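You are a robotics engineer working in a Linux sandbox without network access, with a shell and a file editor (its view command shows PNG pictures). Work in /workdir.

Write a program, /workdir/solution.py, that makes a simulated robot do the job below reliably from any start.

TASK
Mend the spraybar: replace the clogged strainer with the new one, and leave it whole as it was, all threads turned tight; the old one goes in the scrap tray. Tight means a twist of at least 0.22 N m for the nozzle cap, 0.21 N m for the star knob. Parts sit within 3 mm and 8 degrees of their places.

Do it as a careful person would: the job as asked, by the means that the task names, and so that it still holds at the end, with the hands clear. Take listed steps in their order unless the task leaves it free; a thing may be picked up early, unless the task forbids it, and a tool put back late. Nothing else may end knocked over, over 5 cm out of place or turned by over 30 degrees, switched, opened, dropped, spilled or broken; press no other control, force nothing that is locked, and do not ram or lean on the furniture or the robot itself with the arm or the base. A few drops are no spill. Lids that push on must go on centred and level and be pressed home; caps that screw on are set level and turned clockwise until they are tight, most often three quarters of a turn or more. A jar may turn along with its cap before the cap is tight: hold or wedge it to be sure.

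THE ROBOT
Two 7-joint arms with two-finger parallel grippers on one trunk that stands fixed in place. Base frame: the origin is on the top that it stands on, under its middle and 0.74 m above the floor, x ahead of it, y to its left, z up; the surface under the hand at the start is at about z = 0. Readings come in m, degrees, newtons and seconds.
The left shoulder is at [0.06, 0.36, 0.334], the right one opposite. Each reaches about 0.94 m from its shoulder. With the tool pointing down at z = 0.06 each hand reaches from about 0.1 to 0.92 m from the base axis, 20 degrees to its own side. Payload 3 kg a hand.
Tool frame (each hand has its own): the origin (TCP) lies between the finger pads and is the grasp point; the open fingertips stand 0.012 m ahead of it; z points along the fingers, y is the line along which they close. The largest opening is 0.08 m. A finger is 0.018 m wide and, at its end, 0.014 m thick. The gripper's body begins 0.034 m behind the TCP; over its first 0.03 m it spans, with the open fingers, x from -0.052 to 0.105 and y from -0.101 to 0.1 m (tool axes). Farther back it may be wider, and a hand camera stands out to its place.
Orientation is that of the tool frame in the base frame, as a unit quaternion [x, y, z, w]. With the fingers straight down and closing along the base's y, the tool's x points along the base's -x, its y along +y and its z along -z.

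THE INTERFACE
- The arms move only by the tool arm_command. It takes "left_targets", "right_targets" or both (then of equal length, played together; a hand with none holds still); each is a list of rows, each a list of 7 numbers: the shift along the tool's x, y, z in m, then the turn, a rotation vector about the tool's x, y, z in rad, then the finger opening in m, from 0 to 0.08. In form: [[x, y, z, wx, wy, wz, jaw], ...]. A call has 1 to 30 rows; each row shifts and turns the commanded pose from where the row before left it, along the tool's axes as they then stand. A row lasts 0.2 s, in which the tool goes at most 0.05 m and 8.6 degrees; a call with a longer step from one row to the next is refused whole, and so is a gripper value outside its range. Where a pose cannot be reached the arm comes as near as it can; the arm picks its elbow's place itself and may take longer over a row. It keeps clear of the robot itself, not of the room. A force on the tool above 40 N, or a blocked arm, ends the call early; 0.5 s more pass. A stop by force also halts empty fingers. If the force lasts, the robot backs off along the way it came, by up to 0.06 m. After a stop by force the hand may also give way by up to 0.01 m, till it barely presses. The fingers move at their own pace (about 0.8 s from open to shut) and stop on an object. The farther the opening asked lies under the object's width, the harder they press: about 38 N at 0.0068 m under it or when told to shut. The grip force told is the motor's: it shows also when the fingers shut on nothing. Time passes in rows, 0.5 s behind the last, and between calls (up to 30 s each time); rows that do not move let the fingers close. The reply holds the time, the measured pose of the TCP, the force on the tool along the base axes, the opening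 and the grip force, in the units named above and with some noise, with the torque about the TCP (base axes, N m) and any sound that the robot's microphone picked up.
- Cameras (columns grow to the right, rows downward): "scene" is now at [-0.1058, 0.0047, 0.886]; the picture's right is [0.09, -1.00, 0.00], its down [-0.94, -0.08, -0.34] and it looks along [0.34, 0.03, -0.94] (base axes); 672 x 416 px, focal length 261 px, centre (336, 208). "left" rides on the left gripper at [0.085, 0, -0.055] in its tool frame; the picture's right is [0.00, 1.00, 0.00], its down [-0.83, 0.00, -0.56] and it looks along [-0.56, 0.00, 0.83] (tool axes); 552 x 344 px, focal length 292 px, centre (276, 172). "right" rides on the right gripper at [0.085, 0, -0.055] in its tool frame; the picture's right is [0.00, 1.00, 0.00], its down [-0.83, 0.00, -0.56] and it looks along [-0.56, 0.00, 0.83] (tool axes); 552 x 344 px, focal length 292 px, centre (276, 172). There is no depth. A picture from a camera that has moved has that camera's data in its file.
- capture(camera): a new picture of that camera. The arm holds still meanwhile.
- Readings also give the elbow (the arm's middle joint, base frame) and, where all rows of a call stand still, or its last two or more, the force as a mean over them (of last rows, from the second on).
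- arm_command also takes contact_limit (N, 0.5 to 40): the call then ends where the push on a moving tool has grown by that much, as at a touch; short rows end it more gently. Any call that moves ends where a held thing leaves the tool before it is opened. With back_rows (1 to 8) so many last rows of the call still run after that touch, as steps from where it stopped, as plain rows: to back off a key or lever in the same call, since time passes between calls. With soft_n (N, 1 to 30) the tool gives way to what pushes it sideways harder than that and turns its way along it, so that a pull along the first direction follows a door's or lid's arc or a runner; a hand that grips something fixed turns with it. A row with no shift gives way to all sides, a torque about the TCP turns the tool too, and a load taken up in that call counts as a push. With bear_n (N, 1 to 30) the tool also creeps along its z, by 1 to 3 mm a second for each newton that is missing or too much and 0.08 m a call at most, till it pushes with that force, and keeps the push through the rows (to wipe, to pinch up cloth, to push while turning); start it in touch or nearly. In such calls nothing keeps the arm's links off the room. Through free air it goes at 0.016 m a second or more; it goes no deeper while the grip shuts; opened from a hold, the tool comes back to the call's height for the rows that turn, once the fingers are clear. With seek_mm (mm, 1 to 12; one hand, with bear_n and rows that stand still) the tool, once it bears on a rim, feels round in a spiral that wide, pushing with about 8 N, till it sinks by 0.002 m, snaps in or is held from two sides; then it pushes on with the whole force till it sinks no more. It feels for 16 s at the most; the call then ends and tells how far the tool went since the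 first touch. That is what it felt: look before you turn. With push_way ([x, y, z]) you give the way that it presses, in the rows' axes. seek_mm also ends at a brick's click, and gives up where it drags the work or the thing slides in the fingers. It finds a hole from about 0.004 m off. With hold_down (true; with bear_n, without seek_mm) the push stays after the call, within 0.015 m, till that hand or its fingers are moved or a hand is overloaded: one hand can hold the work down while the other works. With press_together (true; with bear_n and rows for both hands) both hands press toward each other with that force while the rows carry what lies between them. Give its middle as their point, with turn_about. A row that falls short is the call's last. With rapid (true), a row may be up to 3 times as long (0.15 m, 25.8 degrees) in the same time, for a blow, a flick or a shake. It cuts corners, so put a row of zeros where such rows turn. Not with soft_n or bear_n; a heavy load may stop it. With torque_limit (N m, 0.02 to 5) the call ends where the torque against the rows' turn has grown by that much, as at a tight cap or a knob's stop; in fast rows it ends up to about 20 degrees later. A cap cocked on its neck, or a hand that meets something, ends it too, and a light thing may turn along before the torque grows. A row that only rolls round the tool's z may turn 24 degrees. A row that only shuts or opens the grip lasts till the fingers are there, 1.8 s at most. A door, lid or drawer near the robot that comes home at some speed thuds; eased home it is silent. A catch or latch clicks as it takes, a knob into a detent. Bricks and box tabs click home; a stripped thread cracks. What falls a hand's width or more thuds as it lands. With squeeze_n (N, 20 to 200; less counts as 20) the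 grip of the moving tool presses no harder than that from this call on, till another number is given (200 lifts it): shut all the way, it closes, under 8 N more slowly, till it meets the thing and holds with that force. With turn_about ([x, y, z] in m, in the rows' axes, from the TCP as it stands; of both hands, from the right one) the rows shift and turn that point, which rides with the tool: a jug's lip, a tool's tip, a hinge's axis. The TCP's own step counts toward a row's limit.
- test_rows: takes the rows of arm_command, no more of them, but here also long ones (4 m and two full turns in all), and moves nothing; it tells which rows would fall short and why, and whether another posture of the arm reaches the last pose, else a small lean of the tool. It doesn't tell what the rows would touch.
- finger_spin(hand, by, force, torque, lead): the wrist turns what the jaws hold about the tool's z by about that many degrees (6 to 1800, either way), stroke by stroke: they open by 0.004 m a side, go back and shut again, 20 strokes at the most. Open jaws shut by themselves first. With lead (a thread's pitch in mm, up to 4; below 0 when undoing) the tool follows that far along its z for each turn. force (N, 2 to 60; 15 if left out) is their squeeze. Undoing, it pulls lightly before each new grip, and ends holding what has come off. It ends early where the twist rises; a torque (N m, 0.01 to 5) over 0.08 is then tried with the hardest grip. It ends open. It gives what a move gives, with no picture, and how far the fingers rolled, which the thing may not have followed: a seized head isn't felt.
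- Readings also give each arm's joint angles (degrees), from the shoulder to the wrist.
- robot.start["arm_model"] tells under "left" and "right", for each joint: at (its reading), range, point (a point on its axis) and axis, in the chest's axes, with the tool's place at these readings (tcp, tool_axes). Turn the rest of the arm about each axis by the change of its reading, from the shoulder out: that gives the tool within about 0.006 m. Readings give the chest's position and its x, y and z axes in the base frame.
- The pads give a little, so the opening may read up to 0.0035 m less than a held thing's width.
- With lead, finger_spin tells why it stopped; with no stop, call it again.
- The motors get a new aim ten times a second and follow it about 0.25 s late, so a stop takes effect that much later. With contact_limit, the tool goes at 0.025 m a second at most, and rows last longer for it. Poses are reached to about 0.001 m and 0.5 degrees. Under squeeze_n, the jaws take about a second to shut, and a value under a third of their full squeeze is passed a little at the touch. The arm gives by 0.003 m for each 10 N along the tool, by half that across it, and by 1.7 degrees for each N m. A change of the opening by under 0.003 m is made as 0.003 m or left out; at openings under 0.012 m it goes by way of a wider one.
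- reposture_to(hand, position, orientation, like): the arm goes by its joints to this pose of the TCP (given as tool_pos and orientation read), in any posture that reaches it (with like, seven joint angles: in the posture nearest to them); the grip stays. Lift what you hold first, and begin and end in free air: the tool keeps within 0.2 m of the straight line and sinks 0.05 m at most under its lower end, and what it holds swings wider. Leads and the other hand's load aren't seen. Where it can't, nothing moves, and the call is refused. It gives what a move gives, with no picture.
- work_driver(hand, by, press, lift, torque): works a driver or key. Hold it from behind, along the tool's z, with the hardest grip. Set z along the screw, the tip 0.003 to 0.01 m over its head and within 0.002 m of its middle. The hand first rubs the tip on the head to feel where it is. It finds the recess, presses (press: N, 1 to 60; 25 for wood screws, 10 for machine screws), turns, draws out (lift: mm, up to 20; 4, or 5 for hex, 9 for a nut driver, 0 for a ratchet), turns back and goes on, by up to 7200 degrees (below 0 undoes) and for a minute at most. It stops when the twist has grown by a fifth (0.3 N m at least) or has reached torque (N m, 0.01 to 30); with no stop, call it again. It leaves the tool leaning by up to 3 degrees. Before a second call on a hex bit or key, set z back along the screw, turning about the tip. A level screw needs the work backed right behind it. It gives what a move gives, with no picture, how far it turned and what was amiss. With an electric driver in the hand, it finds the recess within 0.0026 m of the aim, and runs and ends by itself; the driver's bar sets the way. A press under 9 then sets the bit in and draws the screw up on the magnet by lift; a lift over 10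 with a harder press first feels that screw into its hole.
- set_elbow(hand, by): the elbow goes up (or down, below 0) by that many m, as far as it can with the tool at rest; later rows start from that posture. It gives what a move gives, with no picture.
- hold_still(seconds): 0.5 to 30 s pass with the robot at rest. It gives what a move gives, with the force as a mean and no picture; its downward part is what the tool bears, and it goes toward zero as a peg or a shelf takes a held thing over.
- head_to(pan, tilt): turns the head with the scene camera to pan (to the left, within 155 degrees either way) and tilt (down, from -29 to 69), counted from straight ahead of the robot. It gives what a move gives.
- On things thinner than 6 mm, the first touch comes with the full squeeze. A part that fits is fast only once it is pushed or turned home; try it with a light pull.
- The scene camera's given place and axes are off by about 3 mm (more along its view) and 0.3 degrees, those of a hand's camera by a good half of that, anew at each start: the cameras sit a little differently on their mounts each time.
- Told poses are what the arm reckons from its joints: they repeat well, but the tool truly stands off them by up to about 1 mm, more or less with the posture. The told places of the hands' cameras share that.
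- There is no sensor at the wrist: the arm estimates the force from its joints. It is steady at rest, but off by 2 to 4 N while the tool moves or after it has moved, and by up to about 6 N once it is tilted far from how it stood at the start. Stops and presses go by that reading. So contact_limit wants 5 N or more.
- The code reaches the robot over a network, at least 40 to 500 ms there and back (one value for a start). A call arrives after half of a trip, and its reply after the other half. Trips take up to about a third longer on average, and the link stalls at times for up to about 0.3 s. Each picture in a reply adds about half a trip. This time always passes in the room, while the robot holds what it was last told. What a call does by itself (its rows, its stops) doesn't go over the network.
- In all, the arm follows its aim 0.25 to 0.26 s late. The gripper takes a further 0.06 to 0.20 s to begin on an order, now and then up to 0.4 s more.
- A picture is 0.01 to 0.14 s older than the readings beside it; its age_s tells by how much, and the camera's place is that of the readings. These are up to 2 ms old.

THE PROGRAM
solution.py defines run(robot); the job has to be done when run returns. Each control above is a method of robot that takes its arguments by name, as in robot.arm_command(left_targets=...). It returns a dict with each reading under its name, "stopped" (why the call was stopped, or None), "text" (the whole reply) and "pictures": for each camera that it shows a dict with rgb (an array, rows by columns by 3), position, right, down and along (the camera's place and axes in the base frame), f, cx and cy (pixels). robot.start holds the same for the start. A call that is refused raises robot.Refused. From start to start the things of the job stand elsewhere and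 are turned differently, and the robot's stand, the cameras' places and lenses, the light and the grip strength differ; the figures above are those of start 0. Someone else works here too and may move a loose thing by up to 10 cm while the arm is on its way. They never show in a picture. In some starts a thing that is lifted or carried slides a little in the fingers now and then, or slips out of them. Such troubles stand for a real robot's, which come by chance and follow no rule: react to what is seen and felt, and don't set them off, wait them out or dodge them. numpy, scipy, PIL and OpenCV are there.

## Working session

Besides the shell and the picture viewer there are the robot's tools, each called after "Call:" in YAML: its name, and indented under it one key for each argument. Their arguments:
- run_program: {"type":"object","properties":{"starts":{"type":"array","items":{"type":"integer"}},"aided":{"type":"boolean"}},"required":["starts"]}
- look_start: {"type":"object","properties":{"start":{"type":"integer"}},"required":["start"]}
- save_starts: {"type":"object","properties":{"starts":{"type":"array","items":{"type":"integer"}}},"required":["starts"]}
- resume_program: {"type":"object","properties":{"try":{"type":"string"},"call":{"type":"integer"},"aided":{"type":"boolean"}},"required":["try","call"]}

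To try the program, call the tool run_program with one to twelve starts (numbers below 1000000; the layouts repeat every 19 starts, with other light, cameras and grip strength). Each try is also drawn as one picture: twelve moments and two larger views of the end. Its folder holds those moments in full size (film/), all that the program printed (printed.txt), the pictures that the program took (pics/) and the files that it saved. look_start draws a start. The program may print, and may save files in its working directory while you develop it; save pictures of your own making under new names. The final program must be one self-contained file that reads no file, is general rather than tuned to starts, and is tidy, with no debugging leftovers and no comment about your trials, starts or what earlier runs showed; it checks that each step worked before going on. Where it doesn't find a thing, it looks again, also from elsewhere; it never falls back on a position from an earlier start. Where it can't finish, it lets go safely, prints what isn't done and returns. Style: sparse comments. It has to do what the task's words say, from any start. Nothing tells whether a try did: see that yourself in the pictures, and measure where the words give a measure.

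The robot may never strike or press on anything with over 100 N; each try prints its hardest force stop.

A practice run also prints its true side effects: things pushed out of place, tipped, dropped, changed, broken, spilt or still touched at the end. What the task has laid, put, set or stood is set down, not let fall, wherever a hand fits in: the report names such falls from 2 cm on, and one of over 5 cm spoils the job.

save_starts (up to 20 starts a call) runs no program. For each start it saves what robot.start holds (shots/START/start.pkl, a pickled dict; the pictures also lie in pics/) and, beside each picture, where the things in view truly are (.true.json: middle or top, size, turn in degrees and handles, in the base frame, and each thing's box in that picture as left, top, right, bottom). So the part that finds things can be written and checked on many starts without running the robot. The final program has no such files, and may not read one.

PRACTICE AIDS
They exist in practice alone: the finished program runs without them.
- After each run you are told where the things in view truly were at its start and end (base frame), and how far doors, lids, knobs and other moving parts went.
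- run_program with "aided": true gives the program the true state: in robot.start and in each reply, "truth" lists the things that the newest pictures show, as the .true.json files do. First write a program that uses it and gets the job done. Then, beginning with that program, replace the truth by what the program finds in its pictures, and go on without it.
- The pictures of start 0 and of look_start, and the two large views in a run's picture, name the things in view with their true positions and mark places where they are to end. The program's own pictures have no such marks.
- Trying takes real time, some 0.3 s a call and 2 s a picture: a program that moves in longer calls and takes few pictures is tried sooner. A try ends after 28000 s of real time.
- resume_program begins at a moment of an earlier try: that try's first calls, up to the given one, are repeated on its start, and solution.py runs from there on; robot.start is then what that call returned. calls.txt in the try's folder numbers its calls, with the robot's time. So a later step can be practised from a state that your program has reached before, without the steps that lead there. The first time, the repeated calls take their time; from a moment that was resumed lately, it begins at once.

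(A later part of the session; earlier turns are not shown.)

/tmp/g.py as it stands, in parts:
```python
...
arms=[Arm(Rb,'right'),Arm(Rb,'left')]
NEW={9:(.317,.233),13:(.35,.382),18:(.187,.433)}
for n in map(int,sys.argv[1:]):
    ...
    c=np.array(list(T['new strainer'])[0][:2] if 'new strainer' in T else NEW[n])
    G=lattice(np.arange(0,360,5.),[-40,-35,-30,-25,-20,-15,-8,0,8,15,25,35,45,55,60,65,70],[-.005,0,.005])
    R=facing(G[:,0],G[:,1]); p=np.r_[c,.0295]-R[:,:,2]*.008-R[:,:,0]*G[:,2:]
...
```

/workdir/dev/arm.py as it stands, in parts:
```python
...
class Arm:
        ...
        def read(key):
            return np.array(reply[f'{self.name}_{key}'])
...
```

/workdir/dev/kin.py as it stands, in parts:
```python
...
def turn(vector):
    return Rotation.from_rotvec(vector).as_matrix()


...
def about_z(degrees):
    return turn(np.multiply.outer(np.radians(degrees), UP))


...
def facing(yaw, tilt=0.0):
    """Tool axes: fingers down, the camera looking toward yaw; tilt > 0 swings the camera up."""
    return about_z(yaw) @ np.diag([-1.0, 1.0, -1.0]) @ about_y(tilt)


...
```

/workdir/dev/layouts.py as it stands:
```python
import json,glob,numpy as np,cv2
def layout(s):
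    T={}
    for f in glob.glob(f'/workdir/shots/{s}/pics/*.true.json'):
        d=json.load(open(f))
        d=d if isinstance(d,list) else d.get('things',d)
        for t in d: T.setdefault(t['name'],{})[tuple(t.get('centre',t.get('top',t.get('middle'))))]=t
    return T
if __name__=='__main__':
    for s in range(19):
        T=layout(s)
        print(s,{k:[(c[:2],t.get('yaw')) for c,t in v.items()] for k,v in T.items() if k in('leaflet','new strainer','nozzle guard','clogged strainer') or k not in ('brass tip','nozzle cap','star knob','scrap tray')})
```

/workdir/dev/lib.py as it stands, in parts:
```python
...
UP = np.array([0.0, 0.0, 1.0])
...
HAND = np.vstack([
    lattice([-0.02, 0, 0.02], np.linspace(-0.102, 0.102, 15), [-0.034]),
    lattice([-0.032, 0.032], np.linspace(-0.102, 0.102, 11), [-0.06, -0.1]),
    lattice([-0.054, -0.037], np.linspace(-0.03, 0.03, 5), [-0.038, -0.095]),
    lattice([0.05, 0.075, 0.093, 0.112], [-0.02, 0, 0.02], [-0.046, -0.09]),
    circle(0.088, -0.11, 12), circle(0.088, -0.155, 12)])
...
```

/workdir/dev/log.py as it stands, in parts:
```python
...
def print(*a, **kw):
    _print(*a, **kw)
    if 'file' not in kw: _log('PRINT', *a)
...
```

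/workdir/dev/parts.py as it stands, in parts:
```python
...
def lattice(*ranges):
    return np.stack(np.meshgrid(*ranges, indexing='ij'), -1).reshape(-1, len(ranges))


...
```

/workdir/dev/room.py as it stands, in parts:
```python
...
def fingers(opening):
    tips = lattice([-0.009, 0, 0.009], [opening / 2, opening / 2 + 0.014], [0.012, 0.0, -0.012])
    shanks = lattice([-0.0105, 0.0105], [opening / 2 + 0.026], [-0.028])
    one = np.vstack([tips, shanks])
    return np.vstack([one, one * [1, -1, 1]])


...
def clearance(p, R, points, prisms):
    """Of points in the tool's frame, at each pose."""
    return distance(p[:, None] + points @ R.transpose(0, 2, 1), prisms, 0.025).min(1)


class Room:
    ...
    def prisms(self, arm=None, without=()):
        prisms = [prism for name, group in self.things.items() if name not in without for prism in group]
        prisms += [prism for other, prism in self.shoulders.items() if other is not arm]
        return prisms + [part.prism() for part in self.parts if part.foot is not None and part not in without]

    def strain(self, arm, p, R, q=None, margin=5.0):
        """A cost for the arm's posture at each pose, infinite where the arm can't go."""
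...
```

Call:
save_starts:
  starts: [37,56,75,94,28,47,66,19,38,57,33,52]

```text
shots/37: start.pkl, pics/000_scene.true.json, pics/000_right.true.json, pics/000_left.true.json
shots/56: start.pkl, pics/000_scene.true.json, pics/000_right.true.json, pics/000_left.true.json
shots/75: start.pkl, pics/000_scene.true.json, pics/000_right.true.json, pics/000_left.true.json
shots/94: start.pkl, pics/000_scene.true.json, pics/000_right.true.json, pics/000_left.true.json
shots/28: start.pkl, pics/000_scene.true.json, pics/000_right.true.json, pics/000_left.true.json
shots/47: start.pkl, pics/000_scene.true.json, pics/000_right.true.json, pics/000_left.true.json
shots/66: start.pkl, pics/000_scene.true.json, pics/000_right.true.json, pics/000_left.true.json
shots/19: start.pkl, pics/000_scene.true.json, pics/000_right.true.json, pics/000_left.true.json
shots/38: start.pkl, pics/000_scene.true.json, pics/000_right.true.json, pics/000_left.true.json
shots/57: start.pkl, pics/000_scene.true.json, pics/000_right.true.json, pics/000_left.true.json
shots/33: start.pkl, pics/000_scene.true.json, pics/000_right.true.json, pics/000_left.true.json
shots/52: start.pkl, pics/000_scene.true.json, pics/000_right.true.json, pics/000_left.true.json
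```

```bash
cd /workdir/dev && python - <<'E'
s=open('/tmp/g.py').read()
s=s.replace("18:(.187,.433)","18:(.153,.489)")
i=s.index("    G=lattice")
s=s[:i]+'''    import os
    for name in ('left','right'):
        room.things[name][0]=room.things[name][0]._replace(radius=float(os.environ.get('KO',.101)))
    if os.environ.get('NOBLOCK'): room.parts=[]
    G=lattice(np.arange(0,360,5.),np.arange(-40,76,5.),[-30,-20,-10,0,10,20,30],[-.005,0,.005])
    R=facing(G[:,0],G[:,1]); R=turn(np.radians(G[:,2:3])*about_z(G[:,0])[:,:,0])@R
    p=np.r_[c,.0295]-R[:,:,2]*.008-R[:,:,0]*G[:,3:]
    pts=np.vstack([HAND,fingers(.027)]); P=room.prisms(arms[0])
    cl=np.minimum(clearance(p,R,np.vstack([fingers(.027),HAND[::23]]),P),p[:,2]+(R[:,2]@HAND.T).min(1)-.002)
    idx=np.flatnonzero(cl>0)
    for ch in np.array_split(idx,len(idx)//2000+1):
        if len(ch): cl[ch]=np.minimum(cl[ch],clearance(p[ch],R[ch],pts,P))
    print('layout',n,c)
    for arm in arms:
        ok=cl>0.0005; st=np.full(len(p),np.inf); 
        if ok.any(): st[ok]=room.strain(arm,p[ok],R[ok])
        good=np.isfinite(st); k=np.argsort(-np.where(good,np.minimum(cl,.012)-.00003*abs(G[:,2])-.2*abs(G[:,3]),-1))[:min(5,good.sum())]
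        print('  ',arm.name,'fit',ok.sum(),'reach',good.sum(),'best fit %.4f'%cl.max(),G[cl.argmax()],[(*G[i].tolist(),round(float(cl[i])*1e3,1),round(float(st[i]),1)) for i in k])
'''
open('/tmp/g2.py','w').write(s)
E
export OMP_NUM_THREADS=1; python /tmp/g2.py 5 10 14 18; echo KO 0.093; KO=0.093 python /tmp/g2.py 5 10 14; echo noblock; NOBLOCK=1 python /tmp/g2.py 5 10 14
```

```text
layout 5 [0.183 0.314]
   right fit 9 reach 8 best fit 0.0034 [130.    -15.     30.     -0.005] [(130.0, -15.0, 30.0, -0.005, 3.4, 0.2), (130.0, -20.0, 30.0, -0.005, 2.7, 0.2), (125.0, -20.0, 30.0, -0.005, 2.2, 0.2), (305.0, 20.0, -30.0, 0.005, 1.9, 0.7), (125.0, -15.0, 30.0, -0.005, 1.9, 0.2)]
   left fit 9 reach 0 best fit 0.0034 [130.    -15.     30.     -0.005] []
layout 10 [0.223 0.265]
   right fit 0 reach 0 best fit 0.0004 [190.      5.     10.      0.005] []
   left fit 0 reach 0 best fit 0.0004 [190.      5.     10.      0.005] []
layout 14 [0.108 0.258]
   right fit 0 reach 0 best fit 0.0000 [  0.    -40.      0.      0.005] []
   left fit 0 reach 0 best fit 0.0000 [  0.    -40.      0.      0.005] []
layout 18 [0.153 0.489]
   right fit 2897 reach 0 best fit 0.0250 [225. -25.  10.   0.] []
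   left fit 2897 reach 536 best fit 0.0250 [225. -25.  10.   0.] [(105.0, 45.0, 0.0, 0.0, 15.7, 0.6), (100.0, 45.0, 0.0, 0.0, 16.0, 0.6), (100.0, 50.0, 0.0, 0.0, 17.0, 0.5), (105.0, 50.0, 0.0, 0.0, 17.0, 0.5), (75.0, 45.0, 0.0, 0.0, 12.5, 0.4)]
KO 0.093
layout 5 [0.183 0.314]
   right fit 28 reach 25 best fit 0.0048 [125.    -15.     20.     -0.005] [(125.0, -15.0, 20.0, -0.005, 4.8, 0.2), (125.0, -10.0, 30.0, -0.005, 4.3, 0.1), (305.0, 15.0, -30.0, 0.005, 4.3, 0.7), (125.0, -15.0, 30.0, -0.005, 4.3, 0.2), (130.0, -15.0, 30.0, -0.005, 3.7, 0.2)]
   left fit 28 reach 0 best fit 0.0048 [125.    -15.     20.     -0.005] []
layout 10 [0.223 0.265]
   right fit 0 reach 0 best fit 0.0004 [190.      5.     10.      0.005] []
   left fit 0 reach 0 best fit 0.0004 [190.      5.     10.      0.005] []
layout 14 [0.108 0.258]
   right fit 29 reach 7 best fit 0.0046 [110.    -35.      0.     -0.005] [(115.0, -35.0, 0.0, 0.0, 3.4, 0.3), (115.0, -35.0, 0.0, -0.005, 3.6, 0.3), (105.0, -35.0, 10.0, 0.0, 1.2, 0.4), (115.0, -30.0, 0.0, -0.005, 1.7, 0.3), (105.0, -35.0, 10.0, -0.005, 1.5, 0.4)]
   left fit 29 reach 0 best fit 0.0046 [110.    -35.      0.     -0.005] []
noblock
layout 5 [0.183 0.314]
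   right fit 87 reach 59 best fit 0.0049 [20.    60.     0.    -0.005] [(130.0, -20.0, 30.0, 0.0, 4.2, 0.2), (135.0, -20.0, 30.0, 0.0, 3.1, 0.2), (140.0, -25.0, 20.0, -0.005, 3.4, 0.2), (145.0, -25.0, 20.0, -0.005, 3.2, 0.2), (130.0, -15.0, 30.0, -0.005, 3.4, 0.2)]
   left fit 87 reach 25 best fit 0.0049 [20.    60.     0.    -0.005] [(25.0, 60.0, 0.0, 0.0, 4.7, 0.4), (30.0, 60.0, 0.0, 0.0, 4.4, 0.4), (30.0, 55.0, 10.0, 0.0, 4.4, 0.5), (20.0, 60.0, 0.0, -0.005, 4.9, 0.3), (20.0, 60.0, 0.0, 0.0, 3.2, 0.3)]
layout 10 [0.223 0.265]
   right fit 0 reach 0 best fit 0.0004 [190.      5.     10.      0.005] []
   left fit 0 reach 0 best fit 0.0004 [190.      5.     10.      0.005] []
layout 14 [0.108 0.258]
   right fit 0 reach 0 best fit 0.0000 [  0.    -40.      0.      0.005] []
   left fit 0 reach 0 best fit 0.0000 [  0.    -40.      0.      0.005] []
```

```bash
cd /workdir/dev && python - <<'E'
s=open('/tmp/g2.py').read()
i=s.index("    G=lattice")
s=s[:i]+'''    print('layout',n,c)
    for bite in (.003,.0015,0.,-.002):
        G=lattice(np.arange(0,360,5.),np.arange(-40,76,5.),[-15,0,15] if os.environ.get('ROLL') else [0],[-1,0,1],[.0265,.030,.033])
        R=facing(G[:,0],G[:,1]); R=turn(np.radians(G[:,2:3])*about_z(G[:,0])[:,:,0])@R
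        p=np.r_[c,0]+G[:,4:]*UP-R[:,:,2]*(.012-bite)-R[:,:,0]*G[:,3:4]*(.009-bite)
        pts=np.vstack([HAND,fingers(.027)]); P=room.prisms(arms[0])
        cl=np.minimum(clearance(p,R,np.vstack([fingers(.027),HAND[::23]]),P),p[:,2]+(R[:,2]@HAND.T).min(1)-.002)
        idx=np.flatnonzero(cl>0)
        for ch in np.array_split(idx,len(idx)//2000+1):
            if len(ch): cl[ch]=np.minimum(cl[ch],clearance(p[ch],R[ch],pts,P))
        for arm in arms:
            ok=cl>0.0005; st=np.full(len(p),np.inf); 
            if ok.any(): st[ok]=room.strain(arm,p[ok],R[ok])
            good=np.isfinite(st); k=np.argsort(-np.where(good,cl,-1))[:min(3,good.sum())]
            if good.any(): print('  ',bite,arm.name,'fit',ok.sum(),'reach',good.sum(),[(*G[i].tolist(),round(float(cl[i])*1e3,1),round(float(st[i]),1)) for i in k])
'''
open('/tmp/g3.py','w').write(s)
E
export OMP_NUM_THREADS=1; (python /tmp/g3.py 5 10 14 >/tmp/a.txt & ROLL=1 python /tmp/g3.py 5 10 14 > /tmp/b.txt; wait); cat /tmp/a.txt; echo ROLL; cat /tmp/b.txt
```

```text
layout 5 [0.183 0.314]
   0.0 right fit 4 reach 2 [(15.0, 50.0, 0.0, -1.0, 0.033, 0.8, 0.2), (20.0, 50.0, 0.0, -1.0, 0.033, 0.5, 0.2)]
   0.0 left fit 4 reach 1 [(15.0, 50.0, 0.0, -1.0, 0.033, 0.8, 0.6)]
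   -0.002 right fit 8 reach 4 [(15.0, 50.0, 0.0, -1.0, 0.033, 1.0, 0.2), (15.0, 50.0, 0.0, -1.0, 0.03, 1.0, 0.2), (20.0, 50.0, 0.0, -1.0, 0.033, 0.7, 0.2)]
   -0.002 left fit 8 reach 1 [(15.0, 50.0, 0.0, -1.0, 0.03, 1.0, 0.6)]
layout 10 [0.223 0.265]
   0.0015 right fit 1 reach 1 [(180.0, 5.0, 0.0, 1.0, 0.033, 0.9, 0.0)]
layout 14 [0.108 0.258]
   0.003 right fit 5 reach 4 [(115.0, -40.0, 0.0, 0.0, 0.033, 1.1, 0.5), (115.0, -35.0, 0.0, -1.0, 0.0265, 0.9, 0.3), (115.0, -35.0, 0.0, -1.0, 0.03, 0.9, 0.3)]
   0.0015 right fit 12 reach 4 [(115.0, -35.0, 0.0, -1.0, 0.033, 2.9, 0.3), (115.0, -35.0, 0.0, -1.0, 0.03, 2.9, 0.3), (115.0, -40.0, 0.0, 0.0, 0.033, 2.3, 0.5)]
   0.0 right fit 9 reach 4 [(115.0, -35.0, 0.0, -1.0, 0.033, 3.7, 0.3), (115.0, -35.0, 0.0, -1.0, 0.03, 3.7, 0.3), (115.0, -40.0, 0.0, 0.0, 0.033, 3.4, 0.5)]
   -0.002 right fit 16 reach 11 [(115.0, -40.0, 0.0, 0.0, 0.033, 3.6, 0.5), (115.0, -35.0, 0.0, -1.0, 0.03, 3.4, 0.3), (115.0, -35.0, 0.0, -1.0, 0.033, 3.4, 0.3)]
ROLL
layout 5 [0.183 0.314]
   0.0015 right fit 19 reach 9 [(140.0, -25.0, 15.0, -1.0, 0.03, 1.1, 0.2), (140.0, -25.0, 15.0, -1.0, 0.033, 1.1, 0.2), (140.0, -20.0, 15.0, -1.0, 0.033, 1.0, 0.2)]
   0.0015 left fit 19 reach 1 [(25.0, 50.0, 15.0, -1.0, 0.033, 0.8, 0.5)]
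   0.0 right fit 29 reach 16 [(140.0, -20.0, 15.0, -1.0, 0.0265, 2.7, 0.2), (140.0, -20.0, 15.0, -1.0, 0.03, 2.7, 0.2), (140.0, -20.0, 15.0, -1.0, 0.033, 2.7, 0.2)]
   0.0 left fit 29 reach 2 [(15.0, 50.0, 0.0, -1.0, 0.033, 0.8, 0.6), (25.0, 50.0, 15.0, -1.0, 0.033, 0.6, 0.5)]
   -0.002 right fit 55 reach 35 [(135.0, -20.0, 15.0, -1.0, 0.03, 5.1, 0.2), (135.0, -20.0, 15.0, -1.0, 0.033, 5.1, 0.2), (140.0, -20.0, 15.0, -1.0, 0.03, 4.8, 0.2)]
   -0.002 left fit 55 reach 7 [(30.0, 55.0, 15.0, -1.0, 0.033, 1.5, 0.5), (25.0, 55.0, 15.0, -1.0, 0.033, 1.5, 0.4), (25.0, 50.0, 15.0, -1.0, 0.033, 1.5, 0.5)]
layout 10 [0.223 0.265]
   0.0015 right fit 1 reach 1 [(180.0, 5.0, 0.0, 1.0, 0.033, 0.9, 0.0)]
   0.0 right fit 6 reach 2 [(180.0, 15.0, -15.0, 1.0, 0.033, 1.5, 0.2), (180.0, 15.0, -15.0, 1.0, 0.03, 1.2, 0.2)]
   -0.002 right fit 15 reach 5 [(180.0, 15.0, -15.0, 1.0, 0.033, 3.3, 0.2), (175.0, 15.0, -15.0, 1.0, 0.033, 2.7, 0.2), (175.0, 15.0, -15.0, 1.0, 0.03, 2.6, 0.2)]
layout 14 [0.108 0.258]
   0.003 right fit 7 reach 4 [(115.0, -40.0, 0.0, 0.0, 0.033, 1.1, 0.5), (115.0, -35.0, 0.0, -1.0, 0.0265, 0.9, 0.3), (115.0, -35.0, 0.0, -1.0, 0.03, 0.9, 0.3)]
   0.0015 right fit 21 reach 4 [(115.0, -35.0, 0.0, -1.0, 0.033, 2.9, 0.3), (115.0, -35.0, 0.0, -1.0, 0.03, 2.9, 0.3), (115.0, -40.0, 0.0, 0.0, 0.033, 2.3, 0.5)]
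   0.0 right fit 20 reach 4 [(115.0, -35.0, 0.0, -1.0, 0.033, 3.7, 0.3), (115.0, -35.0, 0.0, -1.0, 0.03, 3.7, 0.3), (115.0, -40.0, 0.0, 0.0, 0.033, 3.4, 0.5)]
   0.0 left fit 20 reach 1 [(295.0, 55.0, 15.0, -1.0, 0.033, 0.6, 0.4)]
   -0.002 right fit 46 reach 11 [(115.0, -40.0, 0.0, 0.0, 0.033, 3.6, 0.5), (115.0, -35.0, 0.0, -1.0, 0.03, 3.4, 0.3), (115.0, -35.0, 0.0, -1.0, 0.033, 3.4, 0.3)]
   -0.002 left fit 46 reach 4 [(300.0, 55.0, 15.0, -1.0, 0.033, 1.4, 0.4), (295.0, 55.0, 15.0, -1.0, 0.033, 1.2, 0.4), (300.0, 55.0, 15.0, -1.0, 0.03, 0.6, 0.4)]
```

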